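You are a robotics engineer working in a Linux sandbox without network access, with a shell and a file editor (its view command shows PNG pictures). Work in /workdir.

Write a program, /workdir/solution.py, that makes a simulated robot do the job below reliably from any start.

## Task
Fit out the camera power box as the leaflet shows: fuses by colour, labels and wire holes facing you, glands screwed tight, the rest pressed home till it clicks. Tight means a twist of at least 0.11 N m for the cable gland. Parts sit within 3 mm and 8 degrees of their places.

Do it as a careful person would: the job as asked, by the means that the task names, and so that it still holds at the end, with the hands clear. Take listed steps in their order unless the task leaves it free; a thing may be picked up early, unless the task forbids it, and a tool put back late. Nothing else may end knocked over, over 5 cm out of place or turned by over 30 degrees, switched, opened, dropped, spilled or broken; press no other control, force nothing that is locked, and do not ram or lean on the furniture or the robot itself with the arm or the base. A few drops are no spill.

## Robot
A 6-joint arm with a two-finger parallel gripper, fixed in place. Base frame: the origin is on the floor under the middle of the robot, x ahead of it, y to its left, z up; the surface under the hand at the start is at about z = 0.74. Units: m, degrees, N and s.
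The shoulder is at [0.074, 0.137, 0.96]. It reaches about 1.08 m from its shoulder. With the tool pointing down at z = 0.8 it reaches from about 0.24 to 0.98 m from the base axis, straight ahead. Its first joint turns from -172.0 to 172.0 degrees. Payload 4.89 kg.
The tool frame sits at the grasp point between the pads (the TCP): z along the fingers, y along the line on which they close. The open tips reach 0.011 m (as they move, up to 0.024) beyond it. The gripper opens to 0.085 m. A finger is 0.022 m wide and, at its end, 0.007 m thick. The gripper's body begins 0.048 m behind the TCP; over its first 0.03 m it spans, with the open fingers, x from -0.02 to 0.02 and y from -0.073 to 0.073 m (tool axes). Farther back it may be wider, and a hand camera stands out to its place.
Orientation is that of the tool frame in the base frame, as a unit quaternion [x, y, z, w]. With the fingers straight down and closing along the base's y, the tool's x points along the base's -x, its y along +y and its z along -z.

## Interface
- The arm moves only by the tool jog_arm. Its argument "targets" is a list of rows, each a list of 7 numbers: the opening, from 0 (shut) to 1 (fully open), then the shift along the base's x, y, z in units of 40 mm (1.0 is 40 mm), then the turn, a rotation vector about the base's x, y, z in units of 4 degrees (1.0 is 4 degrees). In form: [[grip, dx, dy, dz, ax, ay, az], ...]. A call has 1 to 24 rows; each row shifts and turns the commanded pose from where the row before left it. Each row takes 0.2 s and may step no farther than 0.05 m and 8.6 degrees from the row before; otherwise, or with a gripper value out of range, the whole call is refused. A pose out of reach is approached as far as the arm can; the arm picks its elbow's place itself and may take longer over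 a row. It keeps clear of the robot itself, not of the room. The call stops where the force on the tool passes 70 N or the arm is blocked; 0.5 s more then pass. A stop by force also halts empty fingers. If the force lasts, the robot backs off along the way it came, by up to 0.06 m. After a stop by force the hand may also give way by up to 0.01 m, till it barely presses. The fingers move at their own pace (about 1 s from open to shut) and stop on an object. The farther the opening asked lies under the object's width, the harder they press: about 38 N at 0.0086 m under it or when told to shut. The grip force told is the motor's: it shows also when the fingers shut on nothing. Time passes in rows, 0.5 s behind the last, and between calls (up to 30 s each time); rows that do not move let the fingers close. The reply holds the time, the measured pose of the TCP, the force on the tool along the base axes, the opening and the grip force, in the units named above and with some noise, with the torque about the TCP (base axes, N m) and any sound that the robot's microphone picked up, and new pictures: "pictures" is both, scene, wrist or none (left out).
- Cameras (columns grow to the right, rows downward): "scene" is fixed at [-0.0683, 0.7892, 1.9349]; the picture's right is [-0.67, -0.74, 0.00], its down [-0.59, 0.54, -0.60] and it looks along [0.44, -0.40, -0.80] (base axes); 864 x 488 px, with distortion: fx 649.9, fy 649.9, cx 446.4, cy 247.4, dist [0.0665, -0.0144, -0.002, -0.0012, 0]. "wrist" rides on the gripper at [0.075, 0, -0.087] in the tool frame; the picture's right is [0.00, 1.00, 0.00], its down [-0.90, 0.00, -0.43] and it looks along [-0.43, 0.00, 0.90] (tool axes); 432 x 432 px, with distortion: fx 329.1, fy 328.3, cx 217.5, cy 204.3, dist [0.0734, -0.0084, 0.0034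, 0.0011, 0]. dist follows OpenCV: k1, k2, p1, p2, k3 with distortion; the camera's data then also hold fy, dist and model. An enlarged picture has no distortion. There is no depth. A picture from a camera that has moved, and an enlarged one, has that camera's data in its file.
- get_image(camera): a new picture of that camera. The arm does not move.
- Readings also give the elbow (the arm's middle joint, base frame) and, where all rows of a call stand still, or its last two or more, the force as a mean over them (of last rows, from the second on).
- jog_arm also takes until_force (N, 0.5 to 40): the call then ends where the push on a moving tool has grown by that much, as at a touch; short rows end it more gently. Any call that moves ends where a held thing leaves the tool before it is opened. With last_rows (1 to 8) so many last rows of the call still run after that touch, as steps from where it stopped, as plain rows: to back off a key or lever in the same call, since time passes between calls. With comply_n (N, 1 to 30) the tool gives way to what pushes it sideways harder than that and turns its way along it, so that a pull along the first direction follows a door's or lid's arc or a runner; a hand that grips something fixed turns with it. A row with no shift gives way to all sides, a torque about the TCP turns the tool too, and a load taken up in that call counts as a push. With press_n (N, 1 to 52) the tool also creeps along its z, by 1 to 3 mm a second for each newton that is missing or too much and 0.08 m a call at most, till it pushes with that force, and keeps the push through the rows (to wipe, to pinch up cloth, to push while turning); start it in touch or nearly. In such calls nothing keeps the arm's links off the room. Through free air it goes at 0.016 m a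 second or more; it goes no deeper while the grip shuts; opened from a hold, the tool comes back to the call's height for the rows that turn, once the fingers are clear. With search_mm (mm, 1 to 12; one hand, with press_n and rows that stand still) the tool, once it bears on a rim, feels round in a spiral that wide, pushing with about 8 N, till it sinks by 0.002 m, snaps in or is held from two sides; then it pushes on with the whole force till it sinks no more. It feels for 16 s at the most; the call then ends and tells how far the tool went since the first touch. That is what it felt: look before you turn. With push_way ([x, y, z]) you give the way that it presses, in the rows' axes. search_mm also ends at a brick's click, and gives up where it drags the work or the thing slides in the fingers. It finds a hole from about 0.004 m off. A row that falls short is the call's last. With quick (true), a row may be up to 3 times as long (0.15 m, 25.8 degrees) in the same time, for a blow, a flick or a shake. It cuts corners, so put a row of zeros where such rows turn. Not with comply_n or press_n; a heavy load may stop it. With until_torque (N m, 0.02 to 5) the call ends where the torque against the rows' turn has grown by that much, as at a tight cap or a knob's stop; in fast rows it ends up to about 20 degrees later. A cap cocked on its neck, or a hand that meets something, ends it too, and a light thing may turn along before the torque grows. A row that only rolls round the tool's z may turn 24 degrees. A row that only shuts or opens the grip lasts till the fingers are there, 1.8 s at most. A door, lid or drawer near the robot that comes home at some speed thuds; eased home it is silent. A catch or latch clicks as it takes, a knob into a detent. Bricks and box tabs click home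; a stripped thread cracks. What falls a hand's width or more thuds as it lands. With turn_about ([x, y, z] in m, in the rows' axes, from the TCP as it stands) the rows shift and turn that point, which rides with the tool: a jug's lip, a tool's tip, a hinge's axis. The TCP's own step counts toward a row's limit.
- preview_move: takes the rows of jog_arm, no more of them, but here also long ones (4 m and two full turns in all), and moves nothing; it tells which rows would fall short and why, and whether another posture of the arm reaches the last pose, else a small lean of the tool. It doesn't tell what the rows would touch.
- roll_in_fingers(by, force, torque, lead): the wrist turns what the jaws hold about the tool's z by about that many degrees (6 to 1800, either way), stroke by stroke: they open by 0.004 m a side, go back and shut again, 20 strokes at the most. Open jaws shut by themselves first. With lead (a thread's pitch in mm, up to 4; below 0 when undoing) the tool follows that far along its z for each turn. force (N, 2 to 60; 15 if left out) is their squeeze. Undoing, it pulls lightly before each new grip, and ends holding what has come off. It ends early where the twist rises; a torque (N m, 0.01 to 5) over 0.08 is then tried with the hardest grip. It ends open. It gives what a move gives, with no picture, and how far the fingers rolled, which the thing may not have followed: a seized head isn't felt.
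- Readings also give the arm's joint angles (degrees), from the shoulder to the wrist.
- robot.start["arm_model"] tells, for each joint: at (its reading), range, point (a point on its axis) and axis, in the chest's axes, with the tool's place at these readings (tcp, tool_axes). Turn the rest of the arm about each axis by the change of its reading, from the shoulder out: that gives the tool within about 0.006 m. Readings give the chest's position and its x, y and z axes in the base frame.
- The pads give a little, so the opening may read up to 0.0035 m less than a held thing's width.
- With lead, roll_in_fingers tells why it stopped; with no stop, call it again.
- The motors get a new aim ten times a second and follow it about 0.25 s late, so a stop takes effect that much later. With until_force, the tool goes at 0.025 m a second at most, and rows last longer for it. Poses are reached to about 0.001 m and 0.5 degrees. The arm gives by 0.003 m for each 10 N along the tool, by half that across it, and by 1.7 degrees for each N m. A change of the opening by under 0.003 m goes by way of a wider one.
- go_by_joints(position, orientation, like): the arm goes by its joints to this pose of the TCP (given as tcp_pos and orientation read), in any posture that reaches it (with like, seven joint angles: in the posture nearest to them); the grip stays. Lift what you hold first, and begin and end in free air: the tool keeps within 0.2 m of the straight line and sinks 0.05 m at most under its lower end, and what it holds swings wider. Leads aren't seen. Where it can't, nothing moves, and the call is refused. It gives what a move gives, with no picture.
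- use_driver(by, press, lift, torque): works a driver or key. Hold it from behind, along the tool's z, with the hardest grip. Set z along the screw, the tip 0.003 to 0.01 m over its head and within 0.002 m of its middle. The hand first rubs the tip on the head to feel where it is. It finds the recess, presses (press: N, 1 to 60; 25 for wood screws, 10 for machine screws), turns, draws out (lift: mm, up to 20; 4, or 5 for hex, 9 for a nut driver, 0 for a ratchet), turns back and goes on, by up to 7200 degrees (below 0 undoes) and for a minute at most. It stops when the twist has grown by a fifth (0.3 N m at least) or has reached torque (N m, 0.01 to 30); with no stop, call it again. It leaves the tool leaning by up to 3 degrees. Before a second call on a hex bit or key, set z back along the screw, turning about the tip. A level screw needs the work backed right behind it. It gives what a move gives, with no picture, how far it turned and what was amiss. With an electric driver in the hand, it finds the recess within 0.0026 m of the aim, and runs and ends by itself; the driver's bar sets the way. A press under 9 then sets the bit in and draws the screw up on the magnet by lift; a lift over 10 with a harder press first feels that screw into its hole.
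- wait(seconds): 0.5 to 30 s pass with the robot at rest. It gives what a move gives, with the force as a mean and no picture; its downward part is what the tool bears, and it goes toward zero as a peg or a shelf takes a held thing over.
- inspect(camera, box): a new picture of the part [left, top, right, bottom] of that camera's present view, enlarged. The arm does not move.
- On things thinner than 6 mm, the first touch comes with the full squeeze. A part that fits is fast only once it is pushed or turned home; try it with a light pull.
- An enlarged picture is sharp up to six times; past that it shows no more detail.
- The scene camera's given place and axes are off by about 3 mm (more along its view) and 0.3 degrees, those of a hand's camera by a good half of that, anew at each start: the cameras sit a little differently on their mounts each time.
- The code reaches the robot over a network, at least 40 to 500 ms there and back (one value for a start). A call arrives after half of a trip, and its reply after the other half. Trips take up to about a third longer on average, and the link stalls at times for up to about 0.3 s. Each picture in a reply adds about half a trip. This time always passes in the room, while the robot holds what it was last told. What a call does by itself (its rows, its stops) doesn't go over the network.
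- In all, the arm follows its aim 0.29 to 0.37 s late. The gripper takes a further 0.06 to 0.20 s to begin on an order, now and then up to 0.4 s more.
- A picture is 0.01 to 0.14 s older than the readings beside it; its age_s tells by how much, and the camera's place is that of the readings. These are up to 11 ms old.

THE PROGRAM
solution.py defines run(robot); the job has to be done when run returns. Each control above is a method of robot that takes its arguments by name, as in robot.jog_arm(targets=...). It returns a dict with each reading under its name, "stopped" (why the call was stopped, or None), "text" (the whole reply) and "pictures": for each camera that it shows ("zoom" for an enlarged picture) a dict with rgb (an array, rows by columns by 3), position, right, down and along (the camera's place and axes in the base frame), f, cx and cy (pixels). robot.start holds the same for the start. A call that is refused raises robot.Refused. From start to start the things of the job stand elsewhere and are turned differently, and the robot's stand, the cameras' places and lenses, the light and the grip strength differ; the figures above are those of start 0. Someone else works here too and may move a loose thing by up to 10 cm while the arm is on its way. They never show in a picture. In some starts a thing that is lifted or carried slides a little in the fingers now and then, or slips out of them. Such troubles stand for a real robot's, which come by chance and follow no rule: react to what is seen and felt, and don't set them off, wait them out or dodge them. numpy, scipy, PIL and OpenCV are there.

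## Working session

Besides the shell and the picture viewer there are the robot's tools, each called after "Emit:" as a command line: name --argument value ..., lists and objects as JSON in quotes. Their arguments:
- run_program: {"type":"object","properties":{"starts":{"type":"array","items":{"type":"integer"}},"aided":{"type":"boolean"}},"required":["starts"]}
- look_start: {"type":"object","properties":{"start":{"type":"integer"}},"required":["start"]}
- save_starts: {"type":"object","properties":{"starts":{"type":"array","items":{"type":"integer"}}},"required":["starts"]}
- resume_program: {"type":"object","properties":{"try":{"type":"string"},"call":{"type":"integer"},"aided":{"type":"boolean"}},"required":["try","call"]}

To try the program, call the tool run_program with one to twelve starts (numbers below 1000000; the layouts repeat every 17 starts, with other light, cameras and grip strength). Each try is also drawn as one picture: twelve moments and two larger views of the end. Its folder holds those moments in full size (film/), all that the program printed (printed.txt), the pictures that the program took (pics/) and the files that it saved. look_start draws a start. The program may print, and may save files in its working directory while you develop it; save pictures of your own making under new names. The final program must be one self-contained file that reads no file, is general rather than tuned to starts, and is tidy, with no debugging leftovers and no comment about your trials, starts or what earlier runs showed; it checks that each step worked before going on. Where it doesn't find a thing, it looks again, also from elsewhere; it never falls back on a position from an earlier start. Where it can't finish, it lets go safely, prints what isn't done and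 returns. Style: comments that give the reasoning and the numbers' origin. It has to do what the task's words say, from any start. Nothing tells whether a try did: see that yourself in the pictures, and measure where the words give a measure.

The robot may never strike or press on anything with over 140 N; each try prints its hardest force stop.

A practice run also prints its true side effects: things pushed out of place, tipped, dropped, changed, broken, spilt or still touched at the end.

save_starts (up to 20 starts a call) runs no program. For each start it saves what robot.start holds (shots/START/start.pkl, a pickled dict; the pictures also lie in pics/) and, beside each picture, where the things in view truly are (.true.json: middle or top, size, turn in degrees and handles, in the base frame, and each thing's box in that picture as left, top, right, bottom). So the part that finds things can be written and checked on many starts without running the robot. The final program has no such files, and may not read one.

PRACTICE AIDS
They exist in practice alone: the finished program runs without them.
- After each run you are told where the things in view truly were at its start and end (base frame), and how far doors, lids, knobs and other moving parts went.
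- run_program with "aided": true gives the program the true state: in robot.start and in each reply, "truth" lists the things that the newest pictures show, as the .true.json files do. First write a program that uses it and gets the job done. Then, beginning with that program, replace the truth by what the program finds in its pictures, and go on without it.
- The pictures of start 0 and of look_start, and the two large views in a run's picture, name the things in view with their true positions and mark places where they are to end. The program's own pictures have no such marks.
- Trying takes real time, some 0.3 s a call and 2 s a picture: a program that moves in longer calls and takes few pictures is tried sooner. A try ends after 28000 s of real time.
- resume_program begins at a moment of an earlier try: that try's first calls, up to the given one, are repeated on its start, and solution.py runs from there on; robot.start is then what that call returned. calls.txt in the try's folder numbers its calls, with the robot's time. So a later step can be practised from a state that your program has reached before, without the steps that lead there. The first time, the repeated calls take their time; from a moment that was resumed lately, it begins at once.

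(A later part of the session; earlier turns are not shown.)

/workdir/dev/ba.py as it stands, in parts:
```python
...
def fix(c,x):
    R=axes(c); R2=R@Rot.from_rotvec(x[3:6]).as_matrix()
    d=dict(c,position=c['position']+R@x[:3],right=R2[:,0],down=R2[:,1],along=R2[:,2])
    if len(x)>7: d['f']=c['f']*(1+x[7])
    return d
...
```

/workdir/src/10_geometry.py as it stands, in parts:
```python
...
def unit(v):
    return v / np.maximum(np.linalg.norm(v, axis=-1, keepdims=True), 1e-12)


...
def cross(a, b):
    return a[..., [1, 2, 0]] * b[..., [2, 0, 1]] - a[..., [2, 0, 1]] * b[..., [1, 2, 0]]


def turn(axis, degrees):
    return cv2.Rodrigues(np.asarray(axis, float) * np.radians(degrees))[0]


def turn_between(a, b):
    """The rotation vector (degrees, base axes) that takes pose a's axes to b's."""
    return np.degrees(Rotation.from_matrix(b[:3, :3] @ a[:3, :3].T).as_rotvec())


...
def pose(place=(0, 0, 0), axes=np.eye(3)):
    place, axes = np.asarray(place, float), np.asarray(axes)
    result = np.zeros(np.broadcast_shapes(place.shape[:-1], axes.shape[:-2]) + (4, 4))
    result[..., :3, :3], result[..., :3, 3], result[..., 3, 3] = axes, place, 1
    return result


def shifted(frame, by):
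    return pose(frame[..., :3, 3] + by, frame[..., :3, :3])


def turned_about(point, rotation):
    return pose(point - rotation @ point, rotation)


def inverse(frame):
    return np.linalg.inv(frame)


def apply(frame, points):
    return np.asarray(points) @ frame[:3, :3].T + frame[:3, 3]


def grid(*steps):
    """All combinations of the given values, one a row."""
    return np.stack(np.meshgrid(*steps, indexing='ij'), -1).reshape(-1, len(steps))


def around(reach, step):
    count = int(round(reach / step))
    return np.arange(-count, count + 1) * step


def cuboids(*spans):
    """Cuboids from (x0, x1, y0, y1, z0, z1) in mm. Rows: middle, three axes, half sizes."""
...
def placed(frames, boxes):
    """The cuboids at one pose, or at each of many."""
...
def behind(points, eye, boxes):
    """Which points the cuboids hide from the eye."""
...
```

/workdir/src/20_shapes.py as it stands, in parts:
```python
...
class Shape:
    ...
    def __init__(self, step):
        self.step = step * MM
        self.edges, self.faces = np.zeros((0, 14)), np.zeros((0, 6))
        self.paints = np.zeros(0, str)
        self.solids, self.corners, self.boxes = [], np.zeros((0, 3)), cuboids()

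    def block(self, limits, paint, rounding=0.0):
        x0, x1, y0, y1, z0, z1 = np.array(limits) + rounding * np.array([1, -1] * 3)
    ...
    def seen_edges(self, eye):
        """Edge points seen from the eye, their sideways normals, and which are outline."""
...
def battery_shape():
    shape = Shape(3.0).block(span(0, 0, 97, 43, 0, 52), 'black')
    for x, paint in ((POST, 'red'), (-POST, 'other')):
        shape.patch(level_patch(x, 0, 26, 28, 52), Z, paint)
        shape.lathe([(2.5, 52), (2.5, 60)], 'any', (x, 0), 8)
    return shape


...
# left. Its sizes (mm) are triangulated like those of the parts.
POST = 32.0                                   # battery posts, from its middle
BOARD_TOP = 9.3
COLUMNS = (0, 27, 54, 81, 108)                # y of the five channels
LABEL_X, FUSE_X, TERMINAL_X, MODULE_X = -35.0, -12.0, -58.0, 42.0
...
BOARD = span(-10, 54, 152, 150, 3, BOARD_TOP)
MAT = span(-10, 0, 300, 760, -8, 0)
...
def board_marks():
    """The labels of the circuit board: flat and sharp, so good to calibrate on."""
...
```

```bash
cd /workdir; sed -i 's/level_patch(x, 0, 26, 28, 52)/level_patch(x, 0, 25, 26, 52)/; s/^POST = 32.0 /POST = 32.5 /' src/20_shapes.py
cat > src/30_view.py <<'EOF'
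# ---------------------------------------------------------------- pictures

def ramp(value, low, high):
    return np.clip((value - low) / (high - low), 0, 1)


def blurred(image, sigma):
    return cv2.GaussianBlur(image, (0, 0), sigma)


class View:
    """A picture with its camera's pose, and the cuboids that may hide things in it."""

    def __init__(self, picture, correction=np.eye(4), hand=cuboids()):
        u, _, v = np.linalg.svd(np.c_[picture['right'], picture['down'], picture['along']])
        self.given = pose(picture['position'], u @ v)
        self.frame = self.given @ correction
        self.rgb = np.asarray(picture['rgb'], np.float32)
        self.focal = np.array([picture['f'], picture.get('fy', picture['f'])])
        self.centre = np.array([picture['cx'], picture['cy']])
        self.bulge = picture.get('dist', [0])[0]
        self.size = np.array(self.rgb.shape[1::-1])
        self.hand = self.blockers = hand
        self.cache = {}

    @property
    def eye(self):
        return self.frame[:3, 3]

    def project(self, points):
        local = (points - self.eye) @ self.frame[:3, :3]
        flat = local[..., :2] / np.maximum(local[..., 2:], 1e-3)
        if self.bulge:
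            flat = flat * (1 + self.bulge * dot(flat, flat))[..., None]
        return flat * self.focal + self.centre

    def rays(self, pixels):
        flat = (np.asarray(pixels, float) - self.centre) / self.focal
        flat = flat / (1 + self.bulge * dot(flat, flat))[..., None]
        return unit(flat @ self.frame[:3, :2].T + self.frame[:3, 2])

    def hit(self, pixels, height):
        rays = self.rays(pixels)
        return self.eye + rays * (height - self.eye[2]) / np.minimum(rays[..., 2:], -1e-3)

    def pixel_size(self, point):
        return max((point - self.eye) @ self.frame[:3, 2], 0.02) / self.focal[0]

    def frames(self, points, border=2):
        pixels = self.project(points)
        return ((pixels > border) & (pixels < self.size - 1 - border)).all(-1)

    def shows(self, points):
        return self.frames(points) & ~behind(points, self.eye, self.blockers)

    def sample(self, image, points):
        """The image's values at a table of points."""
        return cv2.remap(image, self.project(points).astype(np.float32), None,
                         cv2.INTER_LINEAR, borderMode=cv2.BORDER_REPLICATE)

    def contrast(self, sigma):
        """Brightness and two colour differences, weighted so that shadows count little."""
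        if sigma not in self.cache:
            mix = np.float32([[0.33, 0.33, 0.33], [1.4, -1.4, 0], [0.8, 0.8, -1.6]])
            self.cache[sigma] = cv2.transform(cv2.sqrt(blurred(self.rgb, sigma) + 4), mix)
        return self.cache[sigma]

    def edge_offsets(self, points, sideways, reach):
        """How far sideways of each point the best edge lies, and how sharp a step it is."""
        pixel = self.pixel_size(points.mean(0))
        stride = int(np.ceil(reach / pixel / 16))
        steps = around(max(reach, 3 * pixel) + 2 * stride * pixel, stride * pixel)
        profile = self.sample(self.contrast(0.5 + 0.6 * stride),
                              points[:, None] + steps[:, None] * sideways[:, None])
        slope = np.linalg.norm(profile[:, 2:] - profile[:, :-2], axis=2)
        before, here, after = slope[:, :-2], slope[:, 1:-1], slope[:, 2:]
        steps = steps[2:-2]
        peaks = here * ((here >= before) & (here >= after))
        best = (np.sqrt(peaks) * np.exp(-0.7 * (steps / steps[-1]) ** 2)).argmax(1)
        a, b, c = (v[np.arange(len(points)), best] for v in (before, peaks, after))
        between = np.clip(0.5 * (c - a) / np.maximum(2 * b - a - c, 1e-6), -0.5, 0.5)
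        return steps[best] + between * stride * pixel, b


def level_grid(frame, xs, ys, z):
    """A table of points (mm) in a level plane of the frame: rows along x, columns along y."""
    return apply(frame, grid(xs, ys, [z]) * MM).reshape(len(xs), len(ys), 3)


# ----------------------------------------------- the box and the calibration

TABLE_GUESS = 0.74     # given with the task; the calibration measures the true height


def greenness(view):
    r, g, b = cv2.split(blurred(view.rgb, 0.8))
    return ramp((g - np.maximum(r, b)) / (g + 10), 0.04, 0.14)


def rough_box(view):
    """The box's pose from its green board, which way round from the bands across it."""
    green, best = greenness(view), (0.3, None)
    closed = cv2.morphologyEx(np.uint8(green > 0.5), cv2.MORPH_CLOSE, np.ones((9, 9)))
    height = TABLE_GUESS - MAT[4] * MM
    ys = np.arange(-8, 117, 6)
    bare = np.vstack([grid([8, 16, 24, 60], ys, [BOARD_TOP]),
                      grid(np.arange(-80, 61, 10), [-16, 124], [BOARD_TOP])]) * MM
    covered = np.vstack([grid([LABEL_X, FUSE_X - 6, FUSE_X + 6, -92, 74], ys, [BOARD_TOP]),
                         grid(np.arange(-80, 61, 10), [-28], [BOARD_TOP])]) * MM
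    shifts = grid(around(30 * MM, 3 * MM), around(30 * MM, 3 * MM), [0])
    for outline in cv2.findContours(closed, cv2.RETR_EXTERNAL, cv2.CHAIN_APPROX_SIMPLE)[0]:
        flat = view.hit(outline[:, 0], height + BOARD_TOP * MM)[:, :2]
        middle, sides, heading = cv2.minAreaRect(np.float32(flat))
        if min(sides) < 0.11 or max(sides) > 0.2:
            continue
        for yaw in heading + (np.arange(4)[:, None] * 90 + around(9, 3)).ravel():
            axes = turn(Z, yaw)
            box = pose([*middle, height] - axes @ cuboids(BOARD)[0, 0] * [1, 1, 0], axes)
            on, off = (view.sample(green, apply(box, p) + shifts[:, None]).mean(1)
                       for p in (bare, covered))
            score = on - off
            if score.max() > best[0]:
                best = score.max(), shifted(box, shifts[score.argmax()])
    return best[1]


def locate_labels(view, box, swing):
    """The box's pose as one close view shows it, by correlating the two rows of labels."""
    green, best = greenness(view), (0.45, None)
    xs, ys, margin = np.arange(-82, 26, 0.5), np.arange(-18, 126, 0.5), 40
    x, y = np.meshgrid(xs, ys, indexing='ij')
    in_column = abs(y[..., None] - np.array(COLUMNS)).min(2) < 10.5
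    marked = in_column & ((abs(x - LABEL_X) < 5.5) | (abs(x + 74) < 3))
    template = np.float32(~marked & ((abs(x - FUSE_X) > 12) | (abs(y - COLUMNS[2]) > 64)))
    wide = [v[0] + 0.5 * np.arange(-margin, len(v) + margin) for v in (xs, ys)]
    for yaw in around(swing, 1.0):
        frame = box @ turned_about(cuboids(BOARD)[0, 0], turn(Z, yaw))
        match = cv2.matchTemplate(view.sample(green, level_grid(frame, *wide, BOARD_TOP)),
                                  template, cv2.TM_CCOEFF_NORMED)
        _, score, _, (column, row) = cv2.minMaxLoc(match)
        if score > best[0]:
            best = score, frame @ pose(np.array([row - margin, column - margin, 0]) * 0.5 * MM)
    return best[1]


def calibrate(views, boxes):
    """The camera's correction and the box's pose that make all views agree.

    Each edge found of a label spans a plane through the lens, in which the
    model's edge has to lie. Also gives the mean distance that is left.
    """
    marks, planes = board_marks(), []
    for view, box in zip(views, boxes):
        box = refine(marks, box, [view], (1.5, 0.8), resting(box))
        points, sideways, _ = marks.seen_edges(apply(inverse(box), view.eye))
        there, sideways = apply(box, points), sideways @ box[:3, :3].T
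        offsets, steps = view.edge_offsets(there, sideways, 0.8 * MM)
        sight = unit(there + offsets[:, None] * sideways - view.eye)
        normals = unit(sideways - sight * dot(sideways, sight)[:, None]) @ view.frame[:3, :3]
        good = view.shows(there) & (steps > 0.8) & (abs(offsets) < 0.9 * MM)
        planes.append((view.given, points[good], normals[good]))

    def unpack(v):
        return (pose(v[:3] * MM, turn(v[3:6], 1)), boxes[0] @ pose(v[6:9] * MM, turn(Z, v[9])))

    def misfit(v):
        correction, box = unpack(v)
        return np.concatenate([dot(apply(inverse(given @ correction) @ box, points), normals) / MM
                               for given, points, normals in planes])

    found = least_squares(misfit, np.zeros(10), loss='soft_l1', f_scale=0.2, diff_step=None)
    return *unpack(found.x), abs(found.fun).mean() * MM


EOF
cat > src/35_fit.py <<'EOF'
# ------------------------------------------------- fitting shapes to pictures

def belief(frame, shifts, turns, axes=np.eye(3)):
    """A pose believed to so many mm along, and so many degrees about, the given axes."""
    weights = np.zeros((6, 6))
    weights[:3, :3] = axes / (np.array(shifts) * MM) ** 2 @ axes.T
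    weights[3:, 3:] = axes / np.radians(turns) ** 2 @ axes.T
    return frame, weights


def resting(frame):
    """Free to slide and turn on what it stands on, and no more."""
    return belief(frame, (30, 30, 0.02), (0.02, 0.02, 30))


def loose(frame):
    return belief(frame, (10, 10, 5), (15, 15, 30))


def refine(shape, frame, views, reaches, prior):
    """Moves the shape till its edges lie on those of the pictures, sought ever nearer (mm)."""
    believed, trust = prior
    for reach in np.array(reaches) * MM:
        middle, rows, gaps, weights = apply(frame, shape.middle), [], [], []
        for view in views:
            points, sideways, clear = shape.seen_edges(apply(inverse(frame), view.eye))
            points, sideways = apply(frame, points), sideways @ frame[:3, :3].T
            seen = view.shows(points)
            if seen.sum() > 5:
                points, sideways = points[seen], sideways[seen]
                offsets, steps = view.edge_offsets(points, sideways, reach)
                rows.append(np.c_[sideways, cross(points - middle, sideways)])
                gaps.append(offsets)
                # Neighbours err alike, so a view counts as 20 samples good to 0.1 mm.
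                weights.append(ramp(steps, 0.08, 0.6) * np.where(clear[seen], 1, 0.3)
                               * 20 / len(seen) / (0.1 * MM) ** 2)
        if not rows:
            break
        rows, gaps, weights = np.vstack(rows), np.concatenate(gaps), np.concatenate(weights)
        back = np.r_[apply(believed, shape.middle) - middle,
                     np.radians(turn_between(frame, believed))]
        change = np.zeros(6)
        for scale in reach * np.array([1, 0.5, 0.3, 0.25]):
            robust = rows.T * weights / (1 + ((gaps - rows @ change) / scale) ** 2) ** 2
            change = np.linalg.solve(robust @ rows + trust, robust @ gaps + trust @ back)
        frame = shifted(turned_about(middle, turn(np.degrees(change[3:]), 1)) @ frame, change[:3])
    return frame


EOF
python3 - <<'EOF'
import re
p='/workdir/src/20_shapes.py'; s=open(p).read()
s=s.replace("        self.solids, self.corners, self.boxes = [], np.zeros((0, 3)), cuboids()\n","        self.solids, self.corners, self.boxes = [], np.zeros((0, 3)), cuboids()\n        self.middle, self.radius = np.zeros(3), 0.0\n")
open(p,'w').write(s)
EOF
cat > src/40_arm.py <<'EOF'
# ---------------------------------------------------------------- the robot

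OPEN = 0.085
DOWN = np.diag([-1.0, 1.0, -1.0])      # the tool's axes with the fingers straight down


def tip(width):
    """How far the fingertips reach past the TCP: they swing on links 57.5 mm long."""
    return np.sqrt(0.0575 ** 2 - (width / 2 - 0.0057) ** 2) - 0.0332


def fingers(width, inner=None):
    """Both fingers as cuboids in the tool frame, swept from an inner width to this one."""
    a, b, t = (width if inner is None else inner) / 2 / MM, width / 2 / MM, tip(width) / MM
    # The pad, the finger that tapers behind it, and the linkage.
    parts = [(11, a, b + 7.5, t - 38, t), (8, a + 6, b + 17, t - 17, t - 5),
             (9, a + 6, b + 24, t - 30, t - 17), (14, a + 3, b + 33, t - 42, t - 30),
             (20, a + 1, max(b + 33, 66), -100, t - 42)]
    return cuboids(*[(-x, x, side * y0, side * y1, z0, z1)
                     for x, y0, y1, z0, z1 in parts for side in (-1, 1)])


# Palm, housing, camera, the block opposite it, and the wrist, each with a few mm to spare.
HAND_BODY = cuboids((-21, 21, -42, 42, -80, -48), (-40, 40, -42, 42, -190, -78),
                    (35, 104, -20, 20, -123, -76), (-64, -35, -20, 20, -122, -70),
                    (-50, 50, -50, 50, -305, -190))


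class Arm:
    """Kinematics of the six joints, in the posture that the arm starts in.

    A pose is also told as a 'stance': the base's turn, the first wrist joint's
    distance and height, the wrist's pitch, and the last two joints' angles.
    Every pose on the straight way between two stances can be reached.
    """

    def __init__(self, start):
        model, chest = start['arm_model'], np.array(start['chest position'])
        points, sideways = np.array(model['point']), np.array(model['axis'][1])
        links = np.diff(points[[1, 3, 4, 6]], axis=0)
        links -= np.outer(links @ sideways, sideways)
        self.upper, self.fore, self.wrist = np.linalg.norm(links, axis=1)
        self.base = chest + points[0]
        self.offset = (points[6] - points[0]) @ sideways
        self.hand = np.linalg.norm(np.array(model['tcp']) - points[6])

    def stance(self, tools):
        along = tools[..., :3, 2]
        centre = tools[..., :3, 3] - self.hand * along - self.base
        distance = np.maximum(np.hypot(centre[..., 0], centre[..., 1]), self.offset)
        swing = np.arctan2(centre[..., 1], centre[..., 0]) - np.arcsin(self.offset / distance)
        ahead, left = self._plane(swing)
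        link = unit(cross(along, left))
        joint = centre - self.wrist * link
        roll = np.arctan2(-dot(tools[..., :3, 0], cross(along, link)), -dot(tools[..., :3, 0], link))
        return np.stack([swing, dot(joint, ahead), joint[..., 2],
                         np.arctan2(link[..., 2], dot(link, ahead)),
                         np.arcsin(np.clip(dot(along, left), -1, 1)), roll], -1)

    @staticmethod
    def _plane(swing):
        c, s = np.cos(swing)[..., None], np.sin(swing)[..., None]
        return c * X + s * Y, c * Y - s * X

    def _wrist(self, stances):
        ahead, left = self._plane(stances[..., 0])
        link = np.cos(stances[..., 3:4]) * ahead + np.sin(stances[..., 3:4]) * Z
        return pose(self.base + stances[..., 1:2] * ahead + stances[..., 2:3] * Z,
                    np.stack([link, left, cross(link, left)], -1))

    def tool(self, stances):
        link, left, up, joint = np.moveaxis(self._wrist(stances)[..., :3, :], -1, 0)
        lean, roll = stances[..., 4:5], stances[..., 5:6]
        along = np.sin(lean) * left - np.cos(lean) * up
        x = -np.cos(roll) * link - np.sin(roll) * cross(along, link)
        return pose(joint + self.wrist * link + self.hand * along,
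                    np.stack([x, cross(along, x), along], -1))

    def reaches(self, tools, spare=0.0):
        """Within the joints' ranges, and short of the stretched elbow; spare 1 keeps further in."""
        swing, distance, height, pitch, lean, roll = np.moveaxis(self.stance(tools), -1, 0)
        return ((np.hypot(distance, height) < self.upper + self.fore - (5 + 7 * spare) * MM)
                & (distance > 0.16) & (abs(swing) < 2.4) & (abs(pitch) < 1.4) & (abs(lean) < 1.2)
                & (abs(roll) < np.radians(169 - 7 * spare)))

    def bodies(self, tools, hand):
        """The hand's cuboids and the two wrist housings, at each of the tool's poses."""
        housings = cuboids((-65, 60, -55, 55, -55, 55), (-55, 55, -190, -50, -55, 55))
        return np.concatenate([placed(tools, np.vstack([hand, HAND_BODY])),
                               placed(self._wrist(self.stance(tools)), housings)], -3)


class Hand:
    """Moves the tool and takes its pictures."""

    def __init__(self, robot):
        self.robot, self.arm = robot, Arm(robot.start)
        self.sounds = ''
        self._take(robot.start)
        self.opening = self.width
        self.correction = np.eye(4)
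        self.lens = View(robot.get_image(camera='wrist')['pictures']['wrist'])
        self.mount = inverse(self.tool) @ self.lens.frame

    def _take(self, reply):
        self.reply, self.width = reply, reply['width']
        self.tool = pose(reply['tcp_pos'], Rotation.from_quat(reply['orientation']).as_matrix())
        self.force = np.array(reply.get('mean force', reply['force']))
        self.sounds += ' '.join(line for line in reply['text'].splitlines() if 'sound' in line)
        return reply

    def call(self, control, **arguments):
        return self._take(getattr(self.robot, control)(**arguments))

    def row(self, shift=(0, 0, 0), degrees=(0, 0, 0)):
        return [float(v) for v in (np.clip(self.opening / OPEN, 0, 1), *np.divide(shift, 0.04),
                                   *np.divide(degrees, 4))]

    def jog(self, rows, **options):
        for first in range(0, len(rows), 24):
            reply = self.call('jog_arm', targets=rows[first:first + 24], **options)
            if reply['stopped'] or 'out of reach' in reply['text']:
                return False
        return True

    def follow(self, tools, stride=0.045, **options):
        """Goes through the poses, counted from the measured one; False if it was stopped."""
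        rows, last = [], self.tool
        for tool in tools:
            shift, degrees = tool[:3, 3] - last[:3, 3], turn_between(last, tool)
            count = int(max(np.linalg.norm(shift) / stride, np.linalg.norm(degrees) / 8.5)) + 1
            rows += [self.row(shift / count, degrees / count)] * count
            last = tool
        return self.jog(rows, **options)

    def settle(self, tool, within=0.25 * MM):
        """The arm stops up to 4 mm off its aim but reads true, so the rest is made up."""
        for _ in range(5):
            if (np.linalg.norm(tool[:3, 3] - self.tool[:3, 3]) < within
                    and np.linalg.norm(turn_between(self.tool, tool)) < 0.5):
                break
            self.follow([tool])

    def grip(self, opening):
        self.opening = opening
        self.jog([self.row()])

    def look(self, point=None, radius=None, window=None):
        """An enlarged picture of a ball round a point, or of a window of the camera's view."""
        if window is None:
            self.lens.frame = self.tool @ self.mount @ self.correction
            full = self.lens.size.min()
            half = np.clip(radius / self.lens.pixel_size(point), full / 12, full / 2)
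            middle = np.clip(self.lens.project(point), half, self.lens.size - half)
            window = [*(middle - half), *(middle + half)]
        reply = self.robot.inspect(camera='wrist', box=[int(round(v)) for v in window])
        hand = placed(self.tool, np.vstack([fingers(self.width), HAND_BODY[:1]]))
        return View(reply['pictures']['zoom'], self.correction, hand)

    def aimed(self, point, distance, axes, pixel=(216, 130)):
        """The tool's pose that shows the point at a pixel, by default above the fingers."""
        camera = self.mount @ self.correction
        sight = unit(np.r_[(pixel - self.lens.centre) / self.lens.focal, 1])
        return pose(point - axes @ apply(camera, sight * distance), axes)


EOF
cat > build.sh <<'EOF'
#!/bin/bash
# build.sh [dev tail]: core.py always holds the sources alone; solution.py gets the tail too
cd /workdir; cat src/*.py > dev/core.py; cat dev/core.py "$@" > solution.py; python3 -m py_compile solution.py
EOF
chmod +x build.sh; ./build.sh; cd dev; cat > t1.py <<'EOF'
from core import *
import pickle,time
np.set_printoptions(precision=2,suppress=True,linewidth=200)
for s in range(17):
    st=pickle.load(open(f'../shots/{s}/start.pkl','rb'))
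    r=[rough_box(View(st['pictures'][c])) for c in ('scene','wrist')]
    print(s,[None if b is None else ((b[:2,3]*1e3).round().tolist(),turn_between(np.eye(4),b)[2].round(1).item()) for b in r],end='; ' if s%2 else '\n')
for s in (0,1,5,10):
    st=pickle.load(open(f'../shots/{s}/start.pkl','rb')); D=pickle.load(open(f'../runs/004_start{s}/out.pkl','rb'))
    t=time.time(); box=rough_box(View(st['pictures']['scene']))
    vs=[View(D['pcb%d'%k]) for k in range(9)]
    box=locate_labels(vs[0],box,6); bs=[locate_labels(v,box,0) for v in vs]
    for sel in (range(9),(0,2,6,5),(1,2,4,6,0)):
        sel=[i for i in sel if bs[i] is not None]
        c,b,e=calibrate([vs[i] for i in sel],[bs[i] for i in sel]); print(s,len(sel),c[:3,3]*1e3,turn_between(np.eye(4),c),b[:3,3]*1e3,turn_between(np.eye(4),b)[2].round(2),round(e*1e3,3))
    arm=Arm(st)
    if s==0:
      for k in (1,2,3,7):
        rd=D['pcb%d'%k]['reading']; T=pose(rd['tcp_pos'],Rotation.from_quat(rd['orientation']).as_matrix()); q=arm.stance(T)
        print(np.degrees(q[[0,3,4,5]]),q[1:3],rd['joint angles'],abs(arm.tool(q)-T).max())
print(time.time()-t,arm.upper,arm.fore,arm.wrist,arm.offset,arm.hand)
EOF
python3 t1.py
```

```text
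0 [([608.0, 169.0], -0.2), ([602.0, 182.0], -0.0)]
1 [([661.0, 175.0], 0.4), ([654.0, 177.0], 0.2)]; 2 [([659.0, 132.0], 0.8), ([615.0, 236.0], 179.9)]
3 [([661.0, 168.0], 0.2), ([658.0, 181.0], -2.7)]; 4 [([668.0, 218.0], 0.4), None]
5 [([661.0, 119.0], 0.1), None]; 6 [None, ([754.0, 330.0], -1.5)]
7 [([652.0, 286.0], 0.1), ([653.0, 273.0], 0.1)]; 8 [([753.0, 223.0], 0.2), ([753.0, 224.0], -0.6)]
9 [([755.0, 181.0], -0.2), None]; 10 [([555.0, 185.0], 0.3), None]
11 [([708.0, 217.0], 0.2), None]; 12 [([652.0, 287.0], 0.2), ([653.0, 280.0], -0.3)]
13 [([756.0, 181.0], -0.1), ([757.0, 181.0], -0.3)]; 14 [([602.0, 281.0], -0.3), ([609.0, 275.0], -0.2)]
15 [([658.0, 335.0], 0.1), None]; 16 [([704.0, 225.0], 0.3), None]
0 9 [-0.99  1.05 -2.94] [-0.05 -0.08  0.17] [603.83 179.42 748.26] -0.21 0.184
0 4 [-0.33  0.93 -3.08] [-0.11 -0.22  0.27] [603.9  179.4  748.43] -0.34 0.174
0 5 [-1.17  1.39 -2.97] [ 0.01 -0.04  0.17] [603.89 179.49 748.3 ] -0.18 0.168
[ 7.58 14.46 -2.    7.21] [0.29 0.04] [8.1, 2.7, 0.0, 131.4, 148.6, 92.1, 7.7] 0.13282654965832985
[ -7.     0.97  14.51 -86.98] [0.34 0.08] [-10.0, 9.0, 0.0, 119.4, 128.6, 75.5, -90.0] 0.1329990326586712
[   4.73    0.36   -0.01 -145.25] [0.4  0.05] [4.7, 19.1, 0.0, 110.2, 129.7, 90.0, -145.2] 0.13354125344855783
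[  7.61   0.4    0.32 147.73] [0.42 0.08] [7.6, 18.7, 0.0, 105.7, 124.8, 89.7, 147.7] 0.1328184289833821
1 9 [1.41 1.45 1.53] [-0.07 -0.08  0.4 ] [656.07 178.44 747.92] -0.31 0.229
1 4 [1.33 1.63 1.6 ] [-0.04 -0.04  0.14] [656.14 178.65 747.87] -0.05 0.214
1 5 [2.59 1.71 1.3 ] [-0.04 -0.31  0.44] [656.08 178.39 748.  ] -0.43 0.212
5 9 [-0.31 -1.29 -1.36] [-0.   -0.02  0.26] [655.55 129.13 748.36] -0.37 0.229
5 4 [-0.66 -1.51 -1.42] [-0.07  0.08 -0.08] [655.65 129.38 748.46] -0.01 0.215
5 5 [ 0.65 -0.69 -1.55] [ 0.1  -0.2   0.43] [655.53 129.03 748.44] -0.57 0.208
10 9 [0.5  1.23 4.31] [-0.04 -0.13  0.56] [553.88 179.   748.16] -0.59 0.312
10 4 [-0.48  1.25  4.18] [-0.07  0.09 -0.14] [554.16 179.29 748.32] 0.18 0.306
10 5 [1.11 2.43 4.2 ] [ 0.18 -0.27  0.49] [553.97 178.86 748.25] -0.58 0.289
0.4985818862915039 0.4249693135024302 0.39206501549192574 0.14146004434260795 0.13402003 0.14200003521126325
```

```bash
cd /workdir && ls && wc -l src/* && cat build.sh
```

```text
__pycache__
build.sh
dev
mont.py
pics
runs
shots
solution.py
src
start0
v
  151 src/10_geometry.py
  205 src/20_shapes.py
  174 src/30_view.py
   49 src/35_fit.py
  166 src/40_arm.py
  745 total
#!/bin/bash
# build.sh [dev tail]: core.py always holds the sources alone; solution.py gets the tail too
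cd /workdir; cat src/*.py > dev/core.py; cat dev/core.py "$@" > solution.py; python3 -m py_compile solution.py
```

```bash
cd /workdir && cat src/10_geometry.py src/20_shapes.py
```

```text
"""Fits out the camera power box in the leaflet's order.

The hand camera is first calibrated on the labels of the circuit board, which
also gives the box's place. Each part is then found by its colour, measured by
fitting a small solid model to close pictures, gripped, measured again in the
fingers and pressed or screwed home. A part that lies badly is set down in a
better pose first. Lengths are metres, or millimetres where MM follows; a pose
is a 4 x 4 matrix in the base frame.
"""
import itertools

import cv2
import numpy as np
from scipy.optimize import least_squares
from scipy.spatial import ConvexHull
from scipy.spatial.transform import Rotation

MM = 0.001
X, Y, Z = np.eye(3)


class Setback(Exception):
    """A step did not work; the caller looks again and retries."""


# ---------------------------------------------------------------- geometry

def unit(v):
    return v / np.maximum(np.linalg.norm(v, axis=-1, keepdims=True), 1e-12)


def dot(a, b):
    return np.einsum('...i,...i->...', a, b)


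def cross(a, b):
    return a[..., [1, 2, 0]] * b[..., [2, 0, 1]] - a[..., [2, 0, 1]] * b[..., [1, 2, 0]]


def turn(axis, degrees):
    return cv2.Rodrigues(np.asarray(axis, float) * np.radians(degrees))[0]


def turn_between(a, b):
    """The rotation vector (degrees, base axes) that takes pose a's axes to b's."""
    return np.degrees(Rotation.from_matrix(b[:3, :3] @ a[:3, :3].T).as_rotvec())


def angle(a, b):
    return np.degrees(np.arccos(np.clip(dot(unit(a), unit(b)), -1, 1)))


def pose(place=(0, 0, 0), axes=np.eye(3)):
    place, axes = np.asarray(place, float), np.asarray(axes)
    result = np.zeros(np.broadcast_shapes(place.shape[:-1], axes.shape[:-2]) + (4, 4))
    result[..., :3, :3], result[..., :3, 3], result[..., 3, 3] = axes, place, 1
    return result


def shifted(frame, by):
    return pose(frame[..., :3, 3] + by, frame[..., :3, :3])


def turned_about(point, rotation):
    return pose(point - rotation @ point, rotation)


def inverse(frame):
    return np.linalg.inv(frame)


def apply(frame, points):
    return np.asarray(points) @ frame[:3, :3].T + frame[:3, 3]


def grid(*steps):
    """All combinations of the given values, one a row."""
    return np.stack(np.meshgrid(*steps, indexing='ij'), -1).reshape(-1, len(steps))


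def around(reach, step):
    count = int(round(reach / step))
    return np.arange(-count, count + 1) * step


def cuboids(*spans):
    """Cuboids from (x0, x1, y0, y1, z0, z1) in mm. Rows: middle, three axes, half sizes."""
    ends = np.array(spans, float).reshape(-1, 3, 2) * MM
    result = np.zeros((len(ends), 5, 3))
    result[:, 0], result[:, 1:4] = ends.mean(2), np.eye(3)
    result[:, 4] = abs(ends[..., 1] - ends[..., 0]) / 2
    return result


def span(x, y, length, width, z0, z1):
    return x - length / 2, x + length / 2, y - width / 2, y + width / 2, z0, z1


def placed(frames, boxes):
    """The cuboids at one pose, or at each of many."""
    result = np.empty(frames.shape[:-2] + boxes.shape)
    result[..., :4, :] = boxes[:, :4] @ np.swapaxes(frames[..., None, :3, :3], -1, -2)
    result[..., 0, :] += frames[..., None, :3, 3]
    result[..., 4, :] = boxes[:, 4]
    return result


def extent(boxes):
    """Half sizes along the base's axes."""
    return (abs(boxes[..., 1:4, :]) * boxes[..., 4, :, None]).sum(-2)


def clearance(groups, obstacles, enough=6 * MM):
    """Each group of cuboids' least gap to the obstacles, by the separating axis test."""
    result = np.full(len(groups), enough)
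    if not len(groups) or not len(obstacles):
        return result
    boxes = groups.reshape(-1, 5, 3)
    reach, size = extent(boxes) + enough, extent(obstacles)
    near = np.ones((len(boxes), len(obstacles)), bool)
    for k in range(3):
        near &= abs(boxes[:, 0, k, None] - obstacles[:, 0, k]) < reach[:, k, None] + size[:, k]
    i, j = np.nonzero(near)

    def gap(a, b, axes):
        along = np.swapaxes(axes, 1, 2)
        room = (abs((a[:, :1] - b[:, :1]) @ along) - a[:, 4:] @ abs(a[:, 1:4] @ along)
                - b[:, 4:] @ abs(b[:, 1:4] @ along))[:, 0]
        return np.where(dot(axes, axes) > 0.5, room, -1).max(1)

    a, b = boxes[i], obstacles[j]
    by_faces = gap(a, b, np.concatenate([a[:, 1:4], b[:, 1:4]], 1))
    close = by_faces < enough
    a, b = a[close], b[close]
    by_edges = gap(a, b, unit(cross(a[:, 1:4, None], b[:, None, 1:4]).reshape(-1, 9, 3)))
    np.minimum.at(result, i[close] // groups.shape[1], np.maximum(by_faces[close], by_edges))
    return result


def behind(points, eye, boxes):
    """Which points the cuboids hide from the eye."""
    if not len(boxes) or not len(points):
        return np.zeros(len(points), bool)
    axes = np.swapaxes(boxes[:, 1:4], 1, 2)
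    start = (points - boxes[:, :1]) @ axes
    way = (eye - points) @ axes + 1e-12
    one, other = (-boxes[:, 4:] - start) / way, (boxes[:, 4:] - start) / way
    enter, leave = np.minimum(one, other).max(2), np.maximum(one, other).min(2)
    return ((enter < leave) & (leave > 0.004) & (enter < 1)).any(0)


# ------------------------------------------------------------------ shapes

class Shape:
    """Convex solids and painted patches (given in mm), kept as sample points.

    An edge sample holds its place, its direction, the normals of its two faces,
    the radius that rounds it and whether it shows only as an outline. A face
    sample holds its place, its normal and its paint.
    """

    def __init__(self, step):
        self.step = step * MM
        self.edges, self.faces = np.zeros((0, 14)), np.zeros((0, 6))
        self.paints = np.zeros(0, str)
        self.solids, self.corners, self.boxes = [], np.zeros((0, 3)), cuboids()
        self.middle, self.radius = np.zeros(3), 0.0

    def block(self, limits, paint, rounding=0.0):
        x0, x1, y0, y1, z0, z1 = np.array(limits) + rounding * np.array([1, -1] * 3)
        outline = [(x0, y0), (x1, y0), (x1, y1), (x0, y1)]
        return self._solid([[(x, y, z) for x, y in outline] for z in (z0, z1)], paint, rounding)

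    def lathe(self, profile, paint, at=(0, 0), sides=24):
        """A solid of revolution from (radius, height) pairs, bottom first."""
        return self._solid([circle(*at, z, r, sides) for r, z in profile], paint, 0.0)

    def patch(self, outline, normal, paint):
        outline = np.array(outline, float) * MM
        if cross(outline[1] - outline[0], outline[2] - outline[1]) @ normal < 0:
            outline = outline[::-1]
        places = self.faces[:, :3]
        self._keep_faces((abs((places - outline[0]) @ normal) > 0.2 * MM)
                         | (self._inset(places, outline, normal) < -0.4 * MM))
        self._face(outline, normal, paint, 0.0)
        for a, b in zip(outline, np.roll(outline, -1, 0)):
            self._edge(a, b, normal, normal, 0.0, False)
        return self

    def _solid(self, rings, paint, rounding):
        rings, rounding = np.array(rings, float) * MM, rounding * MM
        after = np.roll(rings, -1, 1)
        sides = unit(cross(after[:-1] - rings[:-1], rings[1:] - rings[:-1]))
        for level, k in np.ndindex(rings.shape[:2]):
            top = level == len(sides)
            self._edge(rings[level, k], after[level, k], sides[level - 1, k] if level else -Z,
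                       Z if top else sides[level, k], rounding, False)
            if not top:
                self._edge(rings[level, k], rings[level + 1, k], sides[level, k - 1],
                           sides[level, k], rounding, rings.shape[1] > 6)
                self._face(np.array([rings[level, k], after[level, k], after[level + 1, k],
                                     rings[level + 1, k]]), sides[level, k], paint, rounding)
        self._face(rings[-1], Z, paint, rounding)
        self._face(rings[0][::-1], -Z, paint, rounding)
        points = rings.reshape(-1, 3)
        self.solids.append(np.unique(ConvexHull(points).equations.round(7), axis=0)
                           - [0, 0, 0, rounding])
        points = points + np.sign(points - points.mean(0)) * rounding
        self.corners = np.vstack([self.corners, points])
        self.boxes = np.vstack([self.boxes, cuboids(np.c_[points.min(0), points.max(0)] / MM)])
        self.middle = (self.corners.min(0) + self.corners.max(0)) / 2
        self.radius = np.linalg.norm(self.corners - self.middle, axis=1).max()
        return self

    def _edge(self, a, b, normal, other, rounding, smooth):
        count = max(1, round(np.linalg.norm(b - a) / self.step))
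        rest = [*unit(b - a), *normal, *other, rounding, smooth]
        self.edges = np.vstack([self.edges] + [[*(a + (b - a) * (k + 0.5) / count), *rest]
                                               for k in range(count)])

    def _face(self, outline, normal, paint, rounding):
        middle, along = outline.mean(0), unit(outline[1] - outline[0])
        steps = around(np.linalg.norm(outline - middle, axis=1).max(), 1.2 * self.step)
        places = middle + grid(steps, steps) @ np.array([along, cross(normal, along)])
        places = places[self._inset(places, outline, normal) > 0.4 * MM] + rounding * normal
        self.faces = np.vstack([self.faces, np.c_[places, np.tile(normal, (len(places), 1))]])
        self.paints = np.r_[self.paints, np.full(len(places), paint)]

    def _keep_faces(self, keep):
        self.faces, self.paints = self.faces[keep], self.paints[keep]

    @staticmethod
    def _inset(places, outline, normal):
        inward = unit(cross(normal, np.roll(outline, -1, 0) - outline))
        return (places @ inward.T - dot(outline, inward)).min(1, initial=1.0)

    def _hidden(self, points, eye):
        """Which points the shape itself hides; a ray may graze a solid by 1.5 mm."""
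        hidden, way = np.zeros(len(points), bool), unit(eye - points)
        for planes in self.solids:
            rate = way @ planes[:, :3].T + 1e-12
            meet = -(points @ planes[:, :3].T + planes[:, 3] + 0.1 * MM) / rate
            enter = np.where(rate < 0, meet, 0).max(1)
            hidden |= np.where(rate > 0, meet, 1).min(1) - enter > 1.5 * MM
        return hidden

    def seen_edges(self, eye):
        """Edge points seen from the eye, their sideways normals, and which are outline."""
        e = self.edges
        sight = unit(eye - e[:, :3])
        one, other = dot(sight, e[:, 6:9]), dot(sight, e[:, 9:12])
        outline = one * other <= 0
        # A crease beside a face seen nearly edge on merges with the outline.
        seen = outline | ((np.minimum(one, other) > 0.12) & (e[:, 13] == 0))
        e, sight, outline = e[seen], sight[seen], outline[seen]
        bisector, sideways = unit(e[:, 6:9] + e[:, 9:12]), unit(cross(e[:, 3:6], sight))
        sideways[dot(sideways, bisector) < 0] *= -1
        points = e[:, :3] + e[:, 12:13] * np.where(outline[:, None], sideways, bisector)
        seen = ~self._hidden(points, eye)
        clear = outline | (dot(e[:, 6:9], e[:, 9:12]) > 0.999)
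        return points[seen], sideways[seen], clear[seen]

    def seen_faces(self, eye):
        """Face points seen from the eye, their paints, and how squarely each is seen."""
        facing = dot(unit(eye - self.faces[:, :3]), self.faces[:, 3:])
        seen = np.flatnonzero(facing > 0.15)
        seen = seen[~self._hidden(self.faces[seen, :3], eye)]
        return self.faces[seen, :3], self.paints[seen], facing[seen]


def circle(x, y, z, radius, sides=24):
    a = np.arange(sides) * 2 * np.pi / sides
    return np.c_[x + radius * np.cos(a), y + radius * np.sin(a), np.full(sides, z)]


def level_patch(x, y, length, width, z):
    x0, x1, y0, y1 = span(x, y, length, width, z, z)[:4]
    return [(x0, y0, z), (x1, y0, z), (x1, y1, z), (x0, y1, z)]


def front_patch(x, y, width, z0, z1):
    return [(x, y - width / 2, z0), (x, y + width / 2, z0),
            (x, y + width / 2, z1), (x, y - width / 2, z1)]


# The parts' sizes are triangulated from close pictures. Each part's frame is the
# one that it has in the box: origin under its middle, z up, its front facing -x.

def fuse_shape(colour):
    shape = Shape(1.0).block(span(0, 0, 19.1, 5.1, 6.5, 19.0), colour, 0.5)
    for x in (-4.65, 4.65):
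        shape.block(span(x, 0, 5.2, 1.0, 0, 6.5), 'other')
    return shape


def terminal_shape():
    shape = Shape(1.0).block(span(0, 0, 14, 15.2, 7, 22), 'green', 0.5)
    shape.block(span(0, 0, 6, 13, 0, 7), 'green')
    for y in (-5, 0, 5):
        shape.patch(front_patch(-7, y, 3.4, 10.5, 15.5), -X, 'other')   # wire holes
        shape.patch(circle(1.5, y, 22, 1.7, 8), Z, 'other')             # screws
    return shape


def module_shape(colour, width, height, label):
    shape = Shape(1.5).block(span(0, 0, 20, width, 7, height), colour, 1.0)
    shape.block(span(0, 0, 11, 20, 0, 7), 'black')
    return shape.patch(front_patch(-10, 0, *label), -X, 'other')


def gland_shape():
    shape = Shape(1.5).lathe([(11, 13), (11, 27.5), (8, 31)], 'black')
    shape.lathe([(13.7, 8), (13.7, 13)], 'black', sides=6)
    shape.lathe([(8, 0), (8, 8)], 'black')
    return shape.patch(circle(0, 0, 31, 4, 16), Z, 'other')


def battery_shape():
    shape = Shape(3.0).block(span(0, 0, 97, 43, 0, 52), 'black')
    for x, paint in ((POST, 'red'), (-POST, 'other')):
        shape.patch(level_patch(x, 0, 25, 26, 52), Z, paint)
        shape.lathe([(2.5, 52), (2.5, 60)], 'any', (x, 0), 8)
    return shape


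def cap_shape(colour):
    return Shape(1.2).lathe([(7.5, 0), (7.5, 13.5), (6, 15)], colour)


def cover_shape():
    return Shape(3.0).block(span(0, 0, 30, 133, 0, 28), 'clear')


# The box's frame: origin under its middle on the mat, x to its back, y to the
# left. Its sizes (mm) are triangulated like those of the parts.
POST = 32.5                                   # battery posts, from its middle
BOARD_TOP = 9.3
COLUMNS = (0, 27, 54, 81, 108)                # y of the five channels
LABEL_X, FUSE_X, TERMINAL_X, MODULE_X = -35.0, -12.0, -58.0, 42.0
SURGE_Y, RELAY_YS = 6.5, (59.0, 104.0)
BOSS_X, BOSS_YS, BOSS_TOP = -64.2, (-105.8, -55.8), 21.5
TRAY = (29.8, -81.2)
BOARD = span(-10, 54, 152, 150, 3, BOARD_TOP)
MAT = span(-10, 0, 300, 760, -8, 0)
FUSE_HOLDERS = [(-95.0, 194.0 + 38 * k) for k in range(5)]


def board_marks():
    """The labels of the circuit board: flat and sharp, so good to calibrate on."""
    shape = Shape(2.0)
    for y in COLUMNS:
        shape.patch(level_patch(LABEL_X, y, 11, 21, BOARD_TOP), Z, 'other')
        shape.patch(level_patch(-74.0, y, 6, 21, BOARD_TOP), Z, 'other')
    return shape
```

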